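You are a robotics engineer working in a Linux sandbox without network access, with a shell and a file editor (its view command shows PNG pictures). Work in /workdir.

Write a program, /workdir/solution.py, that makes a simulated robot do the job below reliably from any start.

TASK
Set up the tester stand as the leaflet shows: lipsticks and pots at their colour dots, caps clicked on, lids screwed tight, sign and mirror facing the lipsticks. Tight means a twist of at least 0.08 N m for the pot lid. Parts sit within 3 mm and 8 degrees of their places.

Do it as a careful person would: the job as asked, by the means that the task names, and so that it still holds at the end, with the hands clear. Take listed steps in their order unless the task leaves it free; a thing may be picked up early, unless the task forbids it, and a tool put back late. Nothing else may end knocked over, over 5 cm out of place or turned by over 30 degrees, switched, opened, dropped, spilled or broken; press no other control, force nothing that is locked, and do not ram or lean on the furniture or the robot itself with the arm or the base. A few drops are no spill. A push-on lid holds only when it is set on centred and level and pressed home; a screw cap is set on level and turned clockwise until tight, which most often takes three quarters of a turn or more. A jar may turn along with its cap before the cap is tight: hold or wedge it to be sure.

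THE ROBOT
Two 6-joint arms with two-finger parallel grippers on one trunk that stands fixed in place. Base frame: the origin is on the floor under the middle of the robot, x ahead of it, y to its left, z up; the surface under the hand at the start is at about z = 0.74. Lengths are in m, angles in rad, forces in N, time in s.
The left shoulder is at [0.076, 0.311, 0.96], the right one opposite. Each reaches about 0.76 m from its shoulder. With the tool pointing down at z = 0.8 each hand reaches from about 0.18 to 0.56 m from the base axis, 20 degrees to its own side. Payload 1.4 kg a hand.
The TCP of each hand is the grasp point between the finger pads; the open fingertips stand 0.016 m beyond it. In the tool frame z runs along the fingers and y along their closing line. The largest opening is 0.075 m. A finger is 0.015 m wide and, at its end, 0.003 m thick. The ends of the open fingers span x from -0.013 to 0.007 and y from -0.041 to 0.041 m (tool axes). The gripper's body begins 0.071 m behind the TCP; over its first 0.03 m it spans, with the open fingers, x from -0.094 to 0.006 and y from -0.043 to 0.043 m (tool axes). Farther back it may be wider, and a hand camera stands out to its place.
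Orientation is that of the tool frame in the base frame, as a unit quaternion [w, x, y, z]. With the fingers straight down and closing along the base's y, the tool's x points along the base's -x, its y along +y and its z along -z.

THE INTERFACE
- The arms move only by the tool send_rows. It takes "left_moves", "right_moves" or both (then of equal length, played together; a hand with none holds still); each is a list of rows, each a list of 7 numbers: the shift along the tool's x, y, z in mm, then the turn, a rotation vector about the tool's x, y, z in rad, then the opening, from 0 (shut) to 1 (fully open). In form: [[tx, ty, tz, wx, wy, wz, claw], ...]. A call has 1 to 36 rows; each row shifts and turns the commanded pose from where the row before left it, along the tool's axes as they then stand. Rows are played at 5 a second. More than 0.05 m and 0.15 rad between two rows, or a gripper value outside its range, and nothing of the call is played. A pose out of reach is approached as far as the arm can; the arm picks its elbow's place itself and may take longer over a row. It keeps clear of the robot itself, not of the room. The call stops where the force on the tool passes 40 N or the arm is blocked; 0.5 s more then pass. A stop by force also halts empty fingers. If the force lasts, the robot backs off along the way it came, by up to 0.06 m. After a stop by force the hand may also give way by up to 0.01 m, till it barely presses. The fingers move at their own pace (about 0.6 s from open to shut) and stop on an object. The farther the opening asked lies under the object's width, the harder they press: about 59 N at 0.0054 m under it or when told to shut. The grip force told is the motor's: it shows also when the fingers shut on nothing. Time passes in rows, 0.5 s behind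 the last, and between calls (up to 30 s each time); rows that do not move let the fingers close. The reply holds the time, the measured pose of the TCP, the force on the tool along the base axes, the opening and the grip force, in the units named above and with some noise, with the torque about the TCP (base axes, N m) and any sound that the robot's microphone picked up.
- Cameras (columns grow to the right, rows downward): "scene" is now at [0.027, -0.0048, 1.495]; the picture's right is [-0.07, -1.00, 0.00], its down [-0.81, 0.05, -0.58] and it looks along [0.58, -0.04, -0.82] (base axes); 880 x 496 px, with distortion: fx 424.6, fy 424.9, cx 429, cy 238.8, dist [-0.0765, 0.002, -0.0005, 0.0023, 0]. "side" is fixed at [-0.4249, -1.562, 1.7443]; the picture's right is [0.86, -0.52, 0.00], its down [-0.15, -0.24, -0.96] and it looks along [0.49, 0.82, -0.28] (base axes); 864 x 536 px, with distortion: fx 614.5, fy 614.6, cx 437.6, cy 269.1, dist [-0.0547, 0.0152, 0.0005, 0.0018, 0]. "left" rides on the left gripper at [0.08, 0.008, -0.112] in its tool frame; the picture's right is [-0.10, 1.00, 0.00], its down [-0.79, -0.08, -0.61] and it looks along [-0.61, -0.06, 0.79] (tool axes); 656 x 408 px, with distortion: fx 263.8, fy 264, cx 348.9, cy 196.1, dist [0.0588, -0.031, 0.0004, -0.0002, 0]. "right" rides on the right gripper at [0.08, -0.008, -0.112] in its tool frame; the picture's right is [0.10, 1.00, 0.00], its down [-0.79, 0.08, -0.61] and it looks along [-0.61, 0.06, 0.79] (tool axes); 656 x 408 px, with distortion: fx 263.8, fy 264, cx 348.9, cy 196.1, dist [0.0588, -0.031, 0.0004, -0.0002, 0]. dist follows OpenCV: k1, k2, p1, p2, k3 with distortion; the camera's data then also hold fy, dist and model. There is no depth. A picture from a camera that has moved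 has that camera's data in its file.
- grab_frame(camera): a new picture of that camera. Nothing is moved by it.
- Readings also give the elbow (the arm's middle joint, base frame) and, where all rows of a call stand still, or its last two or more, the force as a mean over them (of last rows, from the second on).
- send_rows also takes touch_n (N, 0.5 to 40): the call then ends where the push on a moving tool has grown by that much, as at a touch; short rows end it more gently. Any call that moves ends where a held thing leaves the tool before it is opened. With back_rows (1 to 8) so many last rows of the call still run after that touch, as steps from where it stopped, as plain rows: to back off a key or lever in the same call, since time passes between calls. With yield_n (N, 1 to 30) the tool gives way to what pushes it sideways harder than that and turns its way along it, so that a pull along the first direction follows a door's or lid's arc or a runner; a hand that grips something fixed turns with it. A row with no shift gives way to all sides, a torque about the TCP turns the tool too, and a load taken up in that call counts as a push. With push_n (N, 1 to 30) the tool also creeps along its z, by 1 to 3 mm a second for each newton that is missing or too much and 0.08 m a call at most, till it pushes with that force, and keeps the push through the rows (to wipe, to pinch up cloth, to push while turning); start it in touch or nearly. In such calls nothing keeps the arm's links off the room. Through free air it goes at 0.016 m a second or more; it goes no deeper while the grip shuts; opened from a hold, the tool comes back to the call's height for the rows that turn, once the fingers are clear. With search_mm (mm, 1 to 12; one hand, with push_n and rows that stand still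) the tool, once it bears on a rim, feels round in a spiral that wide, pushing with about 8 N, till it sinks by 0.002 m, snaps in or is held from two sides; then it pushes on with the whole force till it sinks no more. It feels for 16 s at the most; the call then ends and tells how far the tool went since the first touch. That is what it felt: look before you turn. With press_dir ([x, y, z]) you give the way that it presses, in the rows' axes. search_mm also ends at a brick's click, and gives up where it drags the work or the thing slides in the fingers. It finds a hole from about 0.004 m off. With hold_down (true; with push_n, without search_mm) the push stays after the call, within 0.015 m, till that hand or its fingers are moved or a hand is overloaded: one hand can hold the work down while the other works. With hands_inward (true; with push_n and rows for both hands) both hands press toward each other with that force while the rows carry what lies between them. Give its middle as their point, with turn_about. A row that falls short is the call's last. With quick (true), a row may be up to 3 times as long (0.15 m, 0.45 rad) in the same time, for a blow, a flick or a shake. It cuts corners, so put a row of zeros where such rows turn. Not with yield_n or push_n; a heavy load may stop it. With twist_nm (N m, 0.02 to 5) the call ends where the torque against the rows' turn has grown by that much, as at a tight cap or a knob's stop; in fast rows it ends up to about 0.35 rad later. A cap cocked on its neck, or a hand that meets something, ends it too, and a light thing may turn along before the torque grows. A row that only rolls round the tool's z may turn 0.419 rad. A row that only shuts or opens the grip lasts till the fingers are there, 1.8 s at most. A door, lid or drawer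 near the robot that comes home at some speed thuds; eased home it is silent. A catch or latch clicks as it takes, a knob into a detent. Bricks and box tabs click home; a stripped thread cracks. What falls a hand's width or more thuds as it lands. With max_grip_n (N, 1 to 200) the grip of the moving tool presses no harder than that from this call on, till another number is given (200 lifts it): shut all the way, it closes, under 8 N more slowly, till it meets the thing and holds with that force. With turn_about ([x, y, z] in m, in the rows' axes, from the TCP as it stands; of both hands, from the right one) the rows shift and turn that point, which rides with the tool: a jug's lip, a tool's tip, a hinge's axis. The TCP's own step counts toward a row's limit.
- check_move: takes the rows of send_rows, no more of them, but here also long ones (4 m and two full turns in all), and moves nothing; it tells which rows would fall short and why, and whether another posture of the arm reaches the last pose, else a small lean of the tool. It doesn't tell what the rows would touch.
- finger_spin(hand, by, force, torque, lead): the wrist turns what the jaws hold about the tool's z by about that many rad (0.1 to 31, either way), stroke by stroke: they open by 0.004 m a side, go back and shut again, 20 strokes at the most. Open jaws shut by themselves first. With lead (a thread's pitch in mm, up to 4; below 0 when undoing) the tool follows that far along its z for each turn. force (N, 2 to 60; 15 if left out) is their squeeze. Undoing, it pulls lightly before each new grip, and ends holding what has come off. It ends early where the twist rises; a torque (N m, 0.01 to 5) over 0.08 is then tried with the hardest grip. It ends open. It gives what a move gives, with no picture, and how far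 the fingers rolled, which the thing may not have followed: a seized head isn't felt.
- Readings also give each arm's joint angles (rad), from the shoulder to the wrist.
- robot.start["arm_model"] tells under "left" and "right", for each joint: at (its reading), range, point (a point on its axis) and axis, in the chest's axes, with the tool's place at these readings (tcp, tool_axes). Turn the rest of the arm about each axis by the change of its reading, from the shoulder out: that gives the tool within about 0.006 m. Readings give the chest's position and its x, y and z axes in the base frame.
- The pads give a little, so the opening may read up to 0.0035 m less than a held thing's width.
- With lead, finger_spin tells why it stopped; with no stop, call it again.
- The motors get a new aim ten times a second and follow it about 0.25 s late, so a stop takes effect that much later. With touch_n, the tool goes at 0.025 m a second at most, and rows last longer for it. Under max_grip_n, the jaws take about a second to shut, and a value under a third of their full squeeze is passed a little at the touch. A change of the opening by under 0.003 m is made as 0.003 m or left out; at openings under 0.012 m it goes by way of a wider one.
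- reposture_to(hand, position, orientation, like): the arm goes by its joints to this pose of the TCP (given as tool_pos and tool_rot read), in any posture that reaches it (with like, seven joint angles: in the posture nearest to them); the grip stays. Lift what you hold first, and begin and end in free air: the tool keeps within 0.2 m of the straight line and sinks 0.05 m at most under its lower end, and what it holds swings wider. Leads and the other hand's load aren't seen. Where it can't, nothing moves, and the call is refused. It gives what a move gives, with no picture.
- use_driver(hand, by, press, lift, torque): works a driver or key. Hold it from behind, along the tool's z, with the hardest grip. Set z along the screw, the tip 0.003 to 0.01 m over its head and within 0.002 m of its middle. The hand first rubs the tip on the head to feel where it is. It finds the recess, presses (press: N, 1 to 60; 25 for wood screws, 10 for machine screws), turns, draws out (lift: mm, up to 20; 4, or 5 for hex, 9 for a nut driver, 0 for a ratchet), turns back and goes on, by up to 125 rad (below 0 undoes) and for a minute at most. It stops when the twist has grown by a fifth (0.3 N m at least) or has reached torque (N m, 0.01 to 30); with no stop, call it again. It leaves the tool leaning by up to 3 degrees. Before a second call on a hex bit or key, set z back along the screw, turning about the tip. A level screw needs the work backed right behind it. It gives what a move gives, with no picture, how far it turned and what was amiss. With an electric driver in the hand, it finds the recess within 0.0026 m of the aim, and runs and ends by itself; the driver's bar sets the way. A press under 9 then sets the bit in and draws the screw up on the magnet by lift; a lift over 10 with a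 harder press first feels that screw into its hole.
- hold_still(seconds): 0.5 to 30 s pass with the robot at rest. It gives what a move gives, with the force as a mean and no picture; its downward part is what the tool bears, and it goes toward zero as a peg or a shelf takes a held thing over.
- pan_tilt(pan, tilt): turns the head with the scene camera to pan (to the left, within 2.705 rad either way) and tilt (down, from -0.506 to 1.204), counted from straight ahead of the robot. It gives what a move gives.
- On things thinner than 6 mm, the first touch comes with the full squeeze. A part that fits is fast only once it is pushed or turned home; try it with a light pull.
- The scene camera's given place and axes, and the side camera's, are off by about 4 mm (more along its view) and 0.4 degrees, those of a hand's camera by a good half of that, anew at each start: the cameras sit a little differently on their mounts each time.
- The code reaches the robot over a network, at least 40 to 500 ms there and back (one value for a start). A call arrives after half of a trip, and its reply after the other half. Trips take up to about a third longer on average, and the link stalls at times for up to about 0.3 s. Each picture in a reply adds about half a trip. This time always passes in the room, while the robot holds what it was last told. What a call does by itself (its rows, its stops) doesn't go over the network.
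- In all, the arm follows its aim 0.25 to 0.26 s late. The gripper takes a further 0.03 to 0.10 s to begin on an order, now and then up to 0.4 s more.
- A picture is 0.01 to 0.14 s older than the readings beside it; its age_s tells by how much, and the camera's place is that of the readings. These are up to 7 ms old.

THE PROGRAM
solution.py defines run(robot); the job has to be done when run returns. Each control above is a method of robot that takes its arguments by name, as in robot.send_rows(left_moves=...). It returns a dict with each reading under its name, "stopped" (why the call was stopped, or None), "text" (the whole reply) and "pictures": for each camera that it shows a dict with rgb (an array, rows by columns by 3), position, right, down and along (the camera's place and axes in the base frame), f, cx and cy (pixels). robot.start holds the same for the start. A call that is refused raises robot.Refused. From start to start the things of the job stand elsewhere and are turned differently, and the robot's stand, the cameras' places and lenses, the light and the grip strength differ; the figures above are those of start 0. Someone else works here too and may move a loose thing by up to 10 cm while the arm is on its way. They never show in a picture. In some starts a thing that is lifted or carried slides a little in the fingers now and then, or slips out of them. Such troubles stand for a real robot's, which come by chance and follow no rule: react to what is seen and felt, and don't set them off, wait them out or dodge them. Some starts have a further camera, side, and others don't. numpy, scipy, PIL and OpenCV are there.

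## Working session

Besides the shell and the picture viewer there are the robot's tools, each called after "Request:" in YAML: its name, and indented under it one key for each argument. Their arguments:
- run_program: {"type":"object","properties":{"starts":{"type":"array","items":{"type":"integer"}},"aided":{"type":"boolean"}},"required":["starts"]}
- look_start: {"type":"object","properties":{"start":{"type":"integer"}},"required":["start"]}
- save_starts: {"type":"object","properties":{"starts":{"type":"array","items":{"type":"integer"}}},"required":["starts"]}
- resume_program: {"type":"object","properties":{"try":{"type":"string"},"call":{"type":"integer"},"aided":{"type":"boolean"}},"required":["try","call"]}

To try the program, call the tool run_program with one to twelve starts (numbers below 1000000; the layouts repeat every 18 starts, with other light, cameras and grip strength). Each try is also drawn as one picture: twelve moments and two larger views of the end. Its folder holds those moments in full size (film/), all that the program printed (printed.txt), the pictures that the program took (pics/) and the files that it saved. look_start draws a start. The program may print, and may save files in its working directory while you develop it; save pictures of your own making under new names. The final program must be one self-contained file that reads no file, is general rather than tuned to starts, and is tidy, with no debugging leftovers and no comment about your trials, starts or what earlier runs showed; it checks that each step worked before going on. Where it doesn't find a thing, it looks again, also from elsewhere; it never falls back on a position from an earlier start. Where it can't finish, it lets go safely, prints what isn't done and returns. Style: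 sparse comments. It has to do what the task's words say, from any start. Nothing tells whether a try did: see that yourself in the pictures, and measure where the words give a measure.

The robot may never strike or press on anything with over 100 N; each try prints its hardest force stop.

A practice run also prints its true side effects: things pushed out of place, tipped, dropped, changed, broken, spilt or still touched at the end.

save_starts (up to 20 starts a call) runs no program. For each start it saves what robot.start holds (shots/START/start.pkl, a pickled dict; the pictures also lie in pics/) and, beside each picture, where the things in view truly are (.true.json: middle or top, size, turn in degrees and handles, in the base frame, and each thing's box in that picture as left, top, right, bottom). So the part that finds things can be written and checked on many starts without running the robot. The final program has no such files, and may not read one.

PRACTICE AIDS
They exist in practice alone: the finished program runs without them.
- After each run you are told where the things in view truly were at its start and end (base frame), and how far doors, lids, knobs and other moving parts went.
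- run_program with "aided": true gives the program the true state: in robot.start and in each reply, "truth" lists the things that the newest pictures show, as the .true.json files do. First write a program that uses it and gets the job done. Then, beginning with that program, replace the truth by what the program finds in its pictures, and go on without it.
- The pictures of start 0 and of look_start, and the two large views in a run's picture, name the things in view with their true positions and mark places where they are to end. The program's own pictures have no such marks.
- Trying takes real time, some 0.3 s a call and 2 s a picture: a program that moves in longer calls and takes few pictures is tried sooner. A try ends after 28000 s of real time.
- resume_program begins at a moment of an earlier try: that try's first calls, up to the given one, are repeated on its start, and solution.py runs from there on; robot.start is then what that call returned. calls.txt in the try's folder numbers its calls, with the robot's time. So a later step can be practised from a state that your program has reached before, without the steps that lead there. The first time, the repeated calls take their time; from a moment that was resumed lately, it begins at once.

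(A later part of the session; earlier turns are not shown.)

Request:
run_program:
  starts: [36,37,38,39,40,41,42,43,44]

```text
start 36: the program ran to its end; ended at 1858 s after 1037 calls; force stops 0; side effects: none; picture: runs/044_start36/film.png
truly, at the start (base frame, m): tester stand middle [0.519, -0.083, 0.76], turned -86.0 degrees; tester lipstick middle [0.53, 0.165, 0.78], turned -90.0 degrees; tester lipstick middle [0.346, 0.301, 0.774], turned 80.0 degrees; tester lipstick middle [0.47, 0.115, 0.78], turned -90.0 degrees; tester lipstick middle [0.53, 0.215, 0.78], turned -90.0 degrees; tester lipstick middle [0.369, 0.204, 0.774], turned 170.0 degrees; cream pot middle [0.491, -0.428, 0.764], turned 50.0 degrees; cream pot middle [0.461, -0.271, 0.764], turned 135.0 degrees; cream pot middle [0.475, -0.37, 0.764], turned -90.0 degrees; swab cup middle [0.65, -0.292, 0.78], turned -179.0 degrees; tester sign middle [0.655, 0.19, 0.796], turned -90.0 degrees; tester mirror middle [0.655, -0.415, 0.796], turned -90.0 degrees; lipstick cap middle [0.602, 0.295, 0.756], turned 79.0 degrees; lipstick cap middle [0.6, 0.223, 0.756], turned 100.0 degrees; lipstick cap middle [0.568, 0.17, 0.756], turned -78.0 degrees; lipstick cap middle [0.576, 0.113, 0.756], turned -125.0 degrees
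truly, at the end (base frame, m): tester stand middle [0.336, -0.046, 0.76], turned -90.0 degrees; tester lipstick middle [0.289, 0.054, 0.784], turned -156.0 degrees; tester lipstick middle [0.289, 0.004, 0.784], turned 91.0 degrees; tester lipstick middle [0.288, -0.046, 0.784], turned -160.0 degrees; tester lipstick middle [0.289, -0.096, 0.784], turned -160.0 degrees; tester lipstick middle [0.288, -0.147, 0.784], turned 101.0 degrees; cream pot middle [0.344, 0.052, 0.778], turned -1.0 degrees; cream pot middle [0.344, -0.012, 0.778], turned 88.0 degrees; cream pot middle [0.344, -0.076, 0.778], turned -2.0 degrees; swab cup middle [0.345, -0.145, 0.794], turned -129.0 degrees; tester sign middle [0.398, 0.003, 0.81], turned -90.0 degrees; tester mirror middle [0.398, -0.133, 0.81], turned -90.0 degrees; lipstick cap middle [0.289, -0.096, 0.803], turned -54.0 degrees; lipstick cap middle [0.288, -0.046, 0.803], turned 12.0 degrees; lipstick cap middle [0.289, 0.004, 0.803], turned -49.0 degrees; lipstick cap middle [0.288, -0.147, 0.803], turned 172.0 degrees
The tester stand is set up.

start 37: the program ran to its end; ended at 2103 s after 1067 calls; force stops 0; side effects: none; picture: runs/044_start37/film.png
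truly, at the start (base frame, m): tester stand middle [0.528, -0.136, 0.76], turned -165.0 degrees; tester lipstick middle [0.53, 0.165, 0.78], turned -90.0 degrees; tester lipstick middle [0.448, 0.29, 0.78], turned 177.0 degrees; tester lipstick middle [0.47, 0.115, 0.78], turned -90.0 degrees; tester lipstick middle [0.53, 0.24, 0.78], turned 38.0 degrees; tester lipstick middle [0.468, 0.159, 0.78], turned -109.0 degrees; cream pot middle [0.475, -0.44, 0.764], turned -90.0 degrees; cream pot middle [0.466, -0.282, 0.764], turned 0.0 degrees; cream pot middle [0.487, -0.373, 0.764], turned 90.0 degrees; swab cup middle [0.602, -0.315, 0.78], turned 125.0 degrees; tester sign middle [0.655, 0.19, 0.796], turned -90.0 degrees; tester mirror middle [0.655, -0.415, 0.796], turned -90.0 degrees; lipstick cap middle [0.607, 0.278, 0.756], turned 93.0 degrees; lipstick cap middle [0.593, 0.185, 0.756], turned -36.0 degrees; lipstick cap middle [0.576, 0.143, 0.756], turned -42.0 degrees; lipstick cap middle [0.633, 0.029, 0.75], turned 101.0 degrees
truly, at the end (base frame, m): tester stand middle [0.354, -0.043, 0.76], turned -92.0 degrees; tester lipstick middle [0.31, 0.059, 0.784], turned -145.0 degrees; tester lipstick middle [0.309, 0.01, 0.784], turned -138.0 degrees; tester lipstick middle [0.307, -0.04, 0.784], turned -125.0 degrees; tester lipstick middle [0.305, -0.09, 0.784], turned -18.0 degrees; tester lipstick middle [0.303, -0.141, 0.784], turned 97.0 degrees; cream pot middle [0.366, 0.055, 0.778], turned -94.0 degrees; cream pot middle [0.364, -0.009, 0.778], turned 86.0 degrees; cream pot middle [0.361, -0.073, 0.778], turned 86.0 degrees; swab cup middle [0.358, -0.141, 0.794], turned 152.0 degrees; tester sign middle [0.419, 0.002, 0.81], turned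 -92.0 degrees; tester mirror middle [0.413, -0.132, 0.81], turned -92.0 degrees; lipstick cap middle [0.303, -0.141, 0.803], turned 56.0 degrees; lipstick cap middle [0.309, 0.01, 0.803], turned -93.0 degrees; lipstick cap middle [0.307, -0.04, 0.803], turned 72.0 degrees; lipstick cap middle [0.305, -0.09, 0.803], turned -81.0 degrees
The tester stand is set up.

start 38: the program ran to its end; ended at 2202 s after 971 calls; force stops 0; side effects: none; picture: runs/044_start38/film.png
truly, at the start (base frame, m): tester stand middle [0.54, -0.09, 0.76], turned -90.0 degrees; tester lipstick middle [0.536, 0.165, 0.78], turned -87.0 degrees; tester lipstick middle [0.395, 0.291, 0.774], turned 166.0 degrees; tester lipstick middle [0.483, 0.083, 0.78], turned -9.0 degrees; tester lipstick middle [0.533, 0.215, 0.78], turned -87.0 degrees; tester lipstick middle [0.382, 0.204, 0.774], turned 51.0 degrees; cream pot middle [0.485, -0.443, 0.764], turned 102.0 degrees; cream pot middle [0.463, -0.269, 0.764], turned -171.0 degrees; cream pot middle [0.472, -0.364, 0.764], turned -88.0 degrees; swab cup middle [0.669, -0.253, 0.78], turned -175.0 degrees; tester sign middle [0.659, 0.197, 0.796], turned -87.0 degrees; tester mirror middle [0.653, -0.403, 0.796], turned -88.0 degrees; lipstick cap middle [0.568, 0.284, 0.756], turned 111.0 degrees; lipstick cap middle [0.593, 0.224, 0.767], turned 3.0 degrees; lipstick cap middle [0.578, 0.164, 0.756], turned 89.0 degrees; lipstick cap middle [0.6, 0.093, 0.756], turned -152.0 degrees
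truly, at the end (base frame, m): tester stand middle [0.33, -0.046, 0.76], turned -90.0 degrees; tester lipstick middle [0.282, 0.053, 0.784], turned -158.0 degrees; tester lipstick middle [0.282, 0.005, 0.784], turned 156.0 degrees; tester lipstick middle [0.282, -0.045, 0.784], turned -59.0 degrees; tester lipstick middle [0.282, -0.096, 0.784], turned -158.0 degrees; tester lipstick middle [0.282, -0.147, 0.784], turned -18.0 degrees; cream pot middle [0.338, 0.052, 0.778], turned 178.0 degrees; cream pot middle [0.338, -0.012, 0.778], turned -92.0 degrees; cream pot middle [0.338, -0.076, 0.778], turned -92.0 degrees; swab cup middle [0.339, -0.144, 0.794], turned -124.0 degrees; tester sign middle [0.392, 0.003, 0.81], turned -90.0 degrees; tester mirror middle [0.392, -0.133, 0.81], turned -90.0 degrees; lipstick cap middle [0.282, -0.096, 0.803], turned -8.0 degrees; lipstick cap middle [0.282, 0.053, 0.803], turned -65.0 degrees; lipstick cap middle [0.282, -0.147, 0.803], turned 71.0 degrees; lipstick cap middle [0.282, -0.045, 0.803], turned -5.0 degrees
The tester stand is set up.

start 39: the program ran to its end; ended at 1637 s after 949 calls; force stops 0; side effects: none; picture: runs/044_start39/film.png
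truly, at the start (base frame, m): tester stand middle [0.49, -0.04, 0.76], turned -90.0 degrees; tester lipstick middle [0.48, 0.215, 0.78], turned -90.0 degrees; tester lipstick middle [0.428, 0.341, 0.78], turned 149.0 degrees; tester lipstick middle [0.443, 0.187, 0.78], turned 72.0 degrees; tester lipstick middle [0.48, 0.265, 0.78], turned -90.0 degrees; tester lipstick middle [0.389, 0.211, 0.78], turned 142.0 degrees; cream pot middle [0.425, -0.39, 0.764], turned -90.0 degrees; cream pot middle [0.425, -0.25, 0.764], turned -90.0 degrees; cream pot middle [0.425, -0.32, 0.764], turned -90.0 degrees; swab cup middle [0.671, -0.221, 0.757], turned 101.0 degrees; tester sign middle [0.605, 0.24, 0.796], turned -90.0 degrees; tester mirror middle [0.605, -0.365, 0.796], turned -90.0 degrees; lipstick cap middle [0.57, 0.331, 0.756], turned 59.0 degrees; lipstick cap middle [0.54, 0.27, 0.767], turned 0.0 degrees; lipstick cap middle [0.516, 0.23, 0.756], turned -56.0 degrees; lipstick cap middle [0.573, 0.179, 0.756], turned 151.0 degrees
truly, at the end (base frame, m): tester stand middle [0.343, -0.043, 0.76], turned -92.0 degrees; tester lipstick middle [0.298, 0.059, 0.784], turned -162.0 degrees; tester lipstick middle [0.297, 0.008, 0.784], turned 116.0 degrees; tester lipstick middle [0.294, -0.042, 0.784], turned 40.0 degrees; tester lipstick middle [0.293, -0.091, 0.784], turned -162.0 degrees; tester lipstick middle [0.292, -0.141, 0.784], turned -15.0 degrees; cream pot middle [0.354, 0.055, 0.778], turned -94.0 degrees; cream pot middle [0.352, -0.009, 0.778], turned -92.0 degrees; cream pot middle [0.35, -0.073, 0.778], turned -94.0 degrees; swab cup middle [0.348, -0.142, 0.794], turned 148.0 degrees; tester sign middle [0.407, 0.004, 0.81], turned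 -92.0 degrees; tester mirror middle [0.402, -0.13, 0.81], turned -92.0 degrees; lipstick cap middle [0.293, -0.091, 0.803], turned -132.0 degrees; lipstick cap middle [0.298, 0.059, 0.803], turned 28.0 degrees; lipstick cap middle [0.294, -0.042, 0.803], turned -110.0 degrees; lipstick cap middle [0.292, -0.141, 0.803], turned -10.0 degrees
The tester stand is set up.

start 40: the program ran to its end; ended at 1645 s after 942 calls; force stops 0; side effects: none; picture: runs/044_start40/film.png
truly, at the start (base frame, m): tester stand middle [0.537, -0.073, 0.76], turned 168.0 degrees; tester lipstick middle [0.53, 0.165, 0.78], turned -90.0 degrees; tester lipstick middle [0.358, 0.303, 0.774], turned -107.0 degrees; tester lipstick middle [0.47, 0.115, 0.78], turned -90.0 degrees; tester lipstick middle [0.53, 0.215, 0.78], turned -90.0 degrees; tester lipstick middle [0.339, 0.194, 0.774], turned -140.0 degrees; cream pot middle [0.475, -0.44, 0.764], turned -90.0 degrees; cream pot middle [0.498, -0.241, 0.762], turned 130.0 degrees; cream pot middle [0.489, -0.37, 0.764], turned -60.0 degrees; swab cup middle [0.629, -0.29, 0.78], turned -130.0 degrees; tester sign middle [0.655, 0.19, 0.796], turned -90.0 degrees; tester mirror middle [0.655, -0.415, 0.796], turned -90.0 degrees; lipstick cap middle [0.619, 0.291, 0.755], turned -45.0 degrees; lipstick cap middle [0.611, 0.229, 0.756], turned -102.0 degrees; lipstick cap middle [0.568, 0.164, 0.756], turned -75.0 degrees; lipstick cap middle [0.564, 0.13, 0.756], turned 123.0 degrees
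truly, at the end (base frame, m): tester stand middle [0.334, -0.047, 0.76], turned -90.0 degrees; tester lipstick middle [0.286, 0.053, 0.784], turned -161.0 degrees; tester lipstick middle [0.285, 0.002, 0.784], turned -118.0 degrees; tester lipstick middle [0.286, -0.047, 0.784], turned -160.0 degrees; tester lipstick middle [0.286, -0.097, 0.784], turned -162.0 degrees; tester lipstick middle [0.286, -0.148, 0.784], turned 65.0 degrees; cream pot middle [0.341, 0.051, 0.778], turned -2.0 degrees; cream pot middle [0.342, -0.013, 0.778], turned 90.0 degrees; cream pot middle [0.342, -0.077, 0.778], turned -92.0 degrees; swab cup middle [0.343, -0.145, 0.794], turned -78.0 degrees; tester sign middle [0.395, 0.002, 0.81], turned -89.0 degrees; tester mirror middle [0.396, -0.133, 0.81], turned -90.0 degrees; lipstick cap middle [0.286, -0.047, 0.803], turned -12.0 degrees; lipstick cap middle [0.285, 0.002, 0.803], turned -71.0 degrees; lipstick cap middle [0.286, -0.148, 0.803], turned 26.0 degrees; lipstick cap middle [0.286, -0.097, 0.803], turned -75.0 degrees
The tester stand is set up.

start 41: the program ran to its end; ended at 1906 s after 1072 calls; force stops 0; side effects: none; picture: runs/044_start41/film.png
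truly, at the start (base frame, m): tester stand middle [0.54, -0.09, 0.76], turned -90.0 degrees; tester lipstick middle [0.53, 0.165, 0.78], turned -90.0 degrees; tester lipstick middle [0.339, 0.199, 0.774], turned -159.0 degrees; tester lipstick middle [0.464, 0.081, 0.78], turned 149.0 degrees; tester lipstick middle [0.546, 0.236, 0.78], turned 116.0 degrees; tester lipstick middle [0.283, 0.199, 0.774], turned -158.0 degrees; cream pot middle [0.475, -0.44, 0.764], turned -90.0 degrees; cream pot middle [0.475, -0.271, 0.764], turned 57.0 degrees; cream pot middle [0.465, -0.382, 0.764], turned 86.0 degrees; swab cup middle [0.73, -0.338, 0.757], turned 82.0 degrees; tester sign middle [0.655, 0.19, 0.796], turned -90.0 degrees; tester mirror middle [0.655, -0.415, 0.796], turned -90.0 degrees; lipstick cap middle [0.594, 0.29, 0.756], turned 167.0 degrees; lipstick cap middle [0.59, 0.22, 0.767], turned 0.0 degrees; lipstick cap middle [0.609, 0.17, 0.756], turned -156.0 degrees; lipstick cap middle [0.592, 0.097, 0.756], turned 135.0 degrees
truly, at the end (base frame, m): tester stand middle [0.328, -0.05, 0.76], turned -90.0 degrees; tester lipstick middle [0.282, 0.051, 0.784], turned -162.0 degrees; tester lipstick middle [0.281, 0.001, 0.784], turned 130.0 degrees; tester lipstick middle [0.28, -0.049, 0.784], turned 93.0 degrees; tester lipstick middle [0.28, -0.099, 0.784], turned 45.0 degrees; tester lipstick middle [0.279, -0.15, 0.784], turned -169.0 degrees; cream pot middle [0.337, 0.048, 0.778], turned -3.0 degrees; cream pot middle [0.337, -0.016, 0.778], turned 177.0 degrees; cream pot middle [0.336, -0.08, 0.778], turned 87.0 degrees; swab cup middle [0.336, -0.147, 0.794], turned 107.0 degrees; tester sign middle [0.391, -0.003, 0.81], turned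 -91.0 degrees; tester mirror middle [0.39, -0.136, 0.81], turned -91.0 degrees; lipstick cap middle [0.279, -0.15, 0.803], turned 84.0 degrees; lipstick cap middle [0.282, 0.051, 0.803], turned -69.0 degrees; lipstick cap middle [0.28, -0.099, 0.803], turned 11.0 degrees; lipstick cap middle [0.28, -0.049, 0.803], turned 7.0 degrees
The tester stand is set up.

start 42: the program ran to its end; ended at 1902 s after 1043 calls; force stops 0; side effects: none; picture: runs/044_start42/film.png
truly, at the start (base frame, m): tester stand middle [0.526, -0.065, 0.76], turned 165.0 degrees; tester lipstick middle [0.53, 0.165, 0.78], turned -90.0 degrees; tester lipstick middle [0.3, 0.301, 0.774], turned -157.0 degrees; tester lipstick middle [0.489, 0.083, 0.78], turned -69.0 degrees; tester lipstick middle [0.537, 0.248, 0.78], turned -138.0 degrees; tester lipstick middle [0.449, 0.229, 0.78], turned 110.0 degrees; cream pot middle [0.475, -0.44, 0.764], turned -90.0 degrees; cream pot middle [0.485, -0.265, 0.764], turned 15.0 degrees; cream pot middle [0.479, -0.333, 0.764], turned 154.0 degrees; swab cup middle [0.629, -0.266, 0.78], turned 87.0 degrees; tester sign middle [0.655, 0.19, 0.796], turned -90.0 degrees; tester mirror middle [0.655, -0.415, 0.796], turned -90.0 degrees; lipstick cap middle [0.572, 0.294, 0.756], turned -79.0 degrees; lipstick cap middle [0.607, 0.224, 0.756], turned -103.0 degrees; lipstick cap middle [0.569, 0.154, 0.756], turned 124.0 degrees; lipstick cap middle [0.613, 0.103, 0.756], turned 96.0 degrees
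truly, at the end (base frame, m): tester stand middle [0.346, -0.043, 0.76], turned -91.0 degrees; tester lipstick middle [0.3, 0.058, 0.784], turned -144.0 degrees; tester lipstick middle [0.299, 0.009, 0.784], turned 171.0 degrees; tester lipstick middle [0.298, -0.042, 0.784], turned -122.0 degrees; tester lipstick middle [0.298, -0.092, 0.784], turned 149.0 degrees; tester lipstick middle [0.296, -0.143, 0.784], turned -57.0 degrees; cream pot middle [0.357, 0.054, 0.778], turned -91.0 degrees; cream pot middle [0.355, -0.009, 0.778], turned -3.0 degrees; cream pot middle [0.354, -0.073, 0.778], turned 177.0 degrees; swab cup middle [0.353, -0.141, 0.794], turned 134.0 degrees; tester sign middle [0.409, 0.004, 0.81], turned -91.0 degrees; tester mirror middle [0.407, -0.131, 0.81], turned -91.0 degrees; lipstick cap middle [0.296, -0.143, 0.803], turned 72.0 degrees; lipstick cap middle [0.298, -0.092, 0.803], turned -95.0 degrees; lipstick cap middle [0.299, 0.009, 0.803], turned -84.0 degrees; lipstick cap middle [0.298, -0.042, 0.803], turned 77.0 degrees
The tester stand is set up.

start 43: the program ran to its end; ended at 1812 s after 989 calls; force stops 0; side effects: none; picture: runs/044_start43/film.png
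truly, at the start (base frame, m): tester stand middle [0.54, -0.04, 0.76], turned -90.0 degrees; tester lipstick middle [0.53, 0.215, 0.78], turned -90.0 degrees; tester lipstick middle [0.38, 0.234, 0.774], turned -12.0 degrees; tester lipstick middle [0.459, 0.186, 0.78], turned 45.0 degrees; tester lipstick middle [0.53, 0.265, 0.78], turned -90.0 degrees; tester lipstick middle [0.327, 0.28, 0.774], turned -132.0 degrees; cream pot middle [0.475, -0.39, 0.764], turned -90.0 degrees; cream pot middle [0.475, -0.25, 0.764], turned -90.0 degrees; cream pot middle [0.475, -0.32, 0.764], turned -90.0 degrees; swab cup middle [0.592, -0.233, 0.78], turned -174.0 degrees; tester sign middle [0.655, 0.24, 0.796], turned -90.0 degrees; tester mirror middle [0.655, -0.365, 0.796], turned -90.0 degrees; lipstick cap middle [0.583, 0.313, 0.756], turned 117.0 degrees; lipstick cap middle [0.59, 0.27, 0.767], turned 0.0 degrees; lipstick cap middle [0.566, 0.204, 0.756], turned -69.0 degrees; lipstick cap middle [0.608, 0.13, 0.756], turned -157.0 degrees
truly, at the end (base frame, m): tester stand middle [0.338, -0.044, 0.76], turned -91.0 degrees; tester lipstick middle [0.292, 0.056, 0.784], turned -161.0 degrees; tester lipstick middle [0.292, 0.007, 0.784], turned -83.0 degrees; tester lipstick middle [0.289, -0.043, 0.784], turned -28.0 degrees; tester lipstick middle [0.288, -0.093, 0.784], turned -161.0 degrees; tester lipstick middle [0.287, -0.144, 0.784], turned 175.0 degrees; cream pot middle [0.348, 0.053, 0.778], turned -4.0 degrees; cream pot middle [0.346, -0.011, 0.778], turned -3.0 degrees; cream pot middle [0.345, -0.075, 0.778], turned -94.0 degrees; swab cup middle [0.344, -0.143, 0.794], turned -146.0 degrees; tester sign middle [0.401, 0.002, 0.81],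 turned -91.0 degrees; tester mirror middle [0.398, -0.132, 0.81], turned -91.0 degrees; lipstick cap middle [0.289, -0.043, 0.803], turned -52.0 degrees; lipstick cap middle [0.292, 0.056, 0.803], turned -85.0 degrees; lipstick cap middle [0.288, -0.093, 0.803], turned -131.0 degrees; lipstick cap middle [0.287, -0.144, 0.803], turned -78.0 degrees
The tester stand is set up.

start 44: the program ran to its end; ended at 2037 s after 1114 calls; force stops 0; side effects: none; picture: runs/044_start44/film.png
truly, at the start (base frame, m): tester stand middle [0.53, -0.101, 0.76], turned 89.0 degrees; tester lipstick middle [0.552, 0.155, 0.78], turned -80.0 degrees; tester lipstick middle [0.29, 0.227, 0.774], turned -30.0 degrees; tester lipstick middle [0.498, 0.049, 0.761], turned -124.0 degrees; tester lipstick middle [0.53, 0.215, 0.78], turned -90.0 degrees; tester lipstick middle [0.503, 0.166, 0.78], turned -61.0 degrees; cream pot middle [0.475, -0.44, 0.764], turned -90.0 degrees; cream pot middle [0.474, -0.291, 0.764], turned 33.0 degrees; cream pot middle [0.462, -0.356, 0.764], turned -106.0 degrees; swab cup middle [0.742, -0.342, 0.757], turned 92.0 degrees; tester sign middle [0.655, 0.19, 0.796], turned -90.0 degrees; tester mirror middle [0.655, -0.415, 0.796], turned -90.0 degrees; lipstick cap middle [0.59, 0.27, 0.767], turned 0.0 degrees; lipstick cap middle [0.599, 0.23, 0.756], turned -53.0 degrees; lipstick cap middle [0.59, 0.165, 0.767], turned 0.0 degrees; lipstick cap middle [0.608, 0.059, 0.75], turned -64.0 degrees
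truly, at the end (base frame, m): tester stand middle [0.34, -0.045, 0.76], turned -93.0 degrees; tester lipstick middle [0.298, 0.057, 0.784], turned -133.0 degrees; tester lipstick middle [0.296, 0.007, 0.784], turned -22.0 degrees; tester lipstick middle [0.292, -0.043, 0.784], turned -32.0 degrees; tester lipstick middle [0.289, -0.092, 0.784], turned -144.0 degrees; tester lipstick middle [0.286, -0.143, 0.784], turned -153.0 degrees; cream pot middle [0.353, 0.052, 0.778], turned -95.0 degrees; cream pot middle [0.351, -0.011, 0.778], turned 87.0 degrees; cream pot middle [0.346, -0.076, 0.778], turned -95.0 degrees; swab cup middle [0.343, -0.144, 0.794], turned 81.0 degrees; tester sign middle [0.404, 0.0, 0.81], turned -93.0 degrees; tester mirror middle [0.397, -0.135, 0.81], turned -93.0 degrees; lipstick cap middle [0.296, 0.007, 0.803], turned -73.0 degrees; lipstick cap middle [0.289, -0.092, 0.803], turned 104.0 degrees; lipstick cap middle [0.292, -0.043, 0.803], turned -53.0 degrees; lipstick cap middle [0.286, -0.143, 0.803], turned -58.0 degrees
The tester stand is set up.
```

```bash
cd /workdir && ls && ls runs | tail -20 && cat build.sh ev.sh && wc -l src/*.py
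```

```text
all8.sh
build.sh
calX.npy
colours.pkl
cr.py
dg.py
dims.py
drops.py
ed.py
ev.sh
exp
explib.py
fl.py
ins.py
jl.py
kin.py
lg.py
lib.py
mont.py
o1.pkl
o1.txt
o2.pkl
o2.txt
old
ov.py
p1.py
pics
plates.pkl
pv.py
recal.pkl
rp.py
rs.py
runs
shots
sightings.pkl
sl.py
slt.py
sm.py
solution.py
src
st.py
standfit.pkl
standfit.py
standfit2.pkl
start0
t.py
t10.py
t11.py
t12.py
t13.py
t2.py
t20.py
t21.py
t22.py
t23.py
t24.py
t25.py
t26.py
t27.py
t28.py
t29.py
t3.py
t30.py
t31.py
t32.py
t33.py
t34.py
t4.py
t40.py
t41.py
t42.py
t43.py
t44.py
t5.py
t6.py
t7.py
t8.py
t9.py
v
views.pkl
vis0.py
042_start9
043_start0
043_start15
043_start16
043_start2
043_start4
043_start5
043_start6
043_start7
043_start9
044_start36
044_start37
044_start38
044_start39
044_start40
044_start41
044_start42
044_start43
044_start44
999_replay
#!/bin/bash
# build.sh [experiment file]: assembles solution.py
cd /workdir; cat src/[a-y]_*.py $1 src/z_dev.py > solution.py; python -c "import ast;ast.parse(open('solution.py').read())"
#!/bin/bash
# ev.sh RUN [from call]: events
grep -E "^(NOTE|SETBACK|=====|perched|feel|take|RETRY|cpu|width|down|    stroke|spot|STOPPED|REFUSED)" runs/$1/dbg.txt | sed 's/np.float[0-9]*//g;s/array//g' | cut -c1-150 | awk -v from=${2:-0} '/^=====/{c=$(NF-1)} c<from{next} /^take/{printf " <%s %s lean %s h %s>", $(NF-8),$(NF-7),$(NF-5),$NF;next} /^=====/{printf "\n%s", $0; next} /^width/{printf " w%s",$2;next} {printf "\n   %s", $0}'; echo
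    92 src/a_base.py
   228 src/b_arm.py
   175 src/c_view.py
   157 src/d_stand.py
   220 src/e_parts.py
   188 src/e_search.py
    58 src/f_space.py
   275 src/g_kinds.py
   189 src/h_cell.py
   185 src/i_plan.py
    52 src/j_stand.py
   131 src/k_hand.py
   223 src/l_fit.py
   222 src/m_job.py
   115 src/z_dev.py
  2510 total
```

```bash
cd /workdir && for s in 36 37 38 39 40 41 42 43 44; do echo "#### $s"; grep -E "^(NOTE|SETBACK|RETRY|STOPPED|REFUSED|cpu)" runs/044_start$s/dbg.txt | cut -c1-170; done
```

```text
#### 36
RETRY
RETRY
RETRY
RETRY
RETRY
SETBACK in fit: the cap does not snap on
RETRY
RETRY
RETRY
RETRY
cpu 97 calls 1038
#### 37
RETRY
RETRY
SETBACK no cap is in sight and in reach call 866
RETRY
RETRY
cpu 127 calls 1068
#### 38
REFUSED reposture_to it found no way there; nothing moved
SETBACK the arm was stopped on its way: the arm fell short call 610
RETRY
cpu 109 calls 971
#### 39
RETRY
RETRY
RETRY
cpu 104 calls 950
#### 40
RETRY
RETRY
cpu 98 calls 943
#### 41
REFUSED reposture_to it found no way there; nothing moved
SETBACK the arm was stopped on its way: the arm fell short call 773
RETRY
RETRY
RETRY
cpu 108 calls 1072
#### 42
RETRY
RETRY
RETRY
RETRY
STOPPED 767 stopped (left hand): the arm was blocked (arm near the robot's body); the commanded pose is now the measured one
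SETBACK the arm was stopped on its way: the arm fell short call 767
RETRY
cpu 111 calls 1044
#### 43
RETRY
RETRY
RETRY
RETRY
NOTE doubt
cpu 97 calls 990
#### 44
RETRY
RETRY
RETRY
SETBACK no swab cup is in sight and in reach call 456
SETBACK no swab cup is in sight and in reach call 490
RETRY
NOTE doubt
RETRY
cpu 131 calls 1115
```

```bash
cd /workdir && ./build.sh && diff <(cat old/v44/*.py 2>/dev/null | md5sum) <(cat src/*.py | md5sum); ls old/v44
```

```text
a_base.py
b_arm.py
c_view.py
d_stand.py
e_parts.py
e_search.py
f_space.py
g_kinds.py
h_cell.py
i_plan.py
j_stand.py
k_hand.py
l_fit.py
m_job.py
z_dev.py
```

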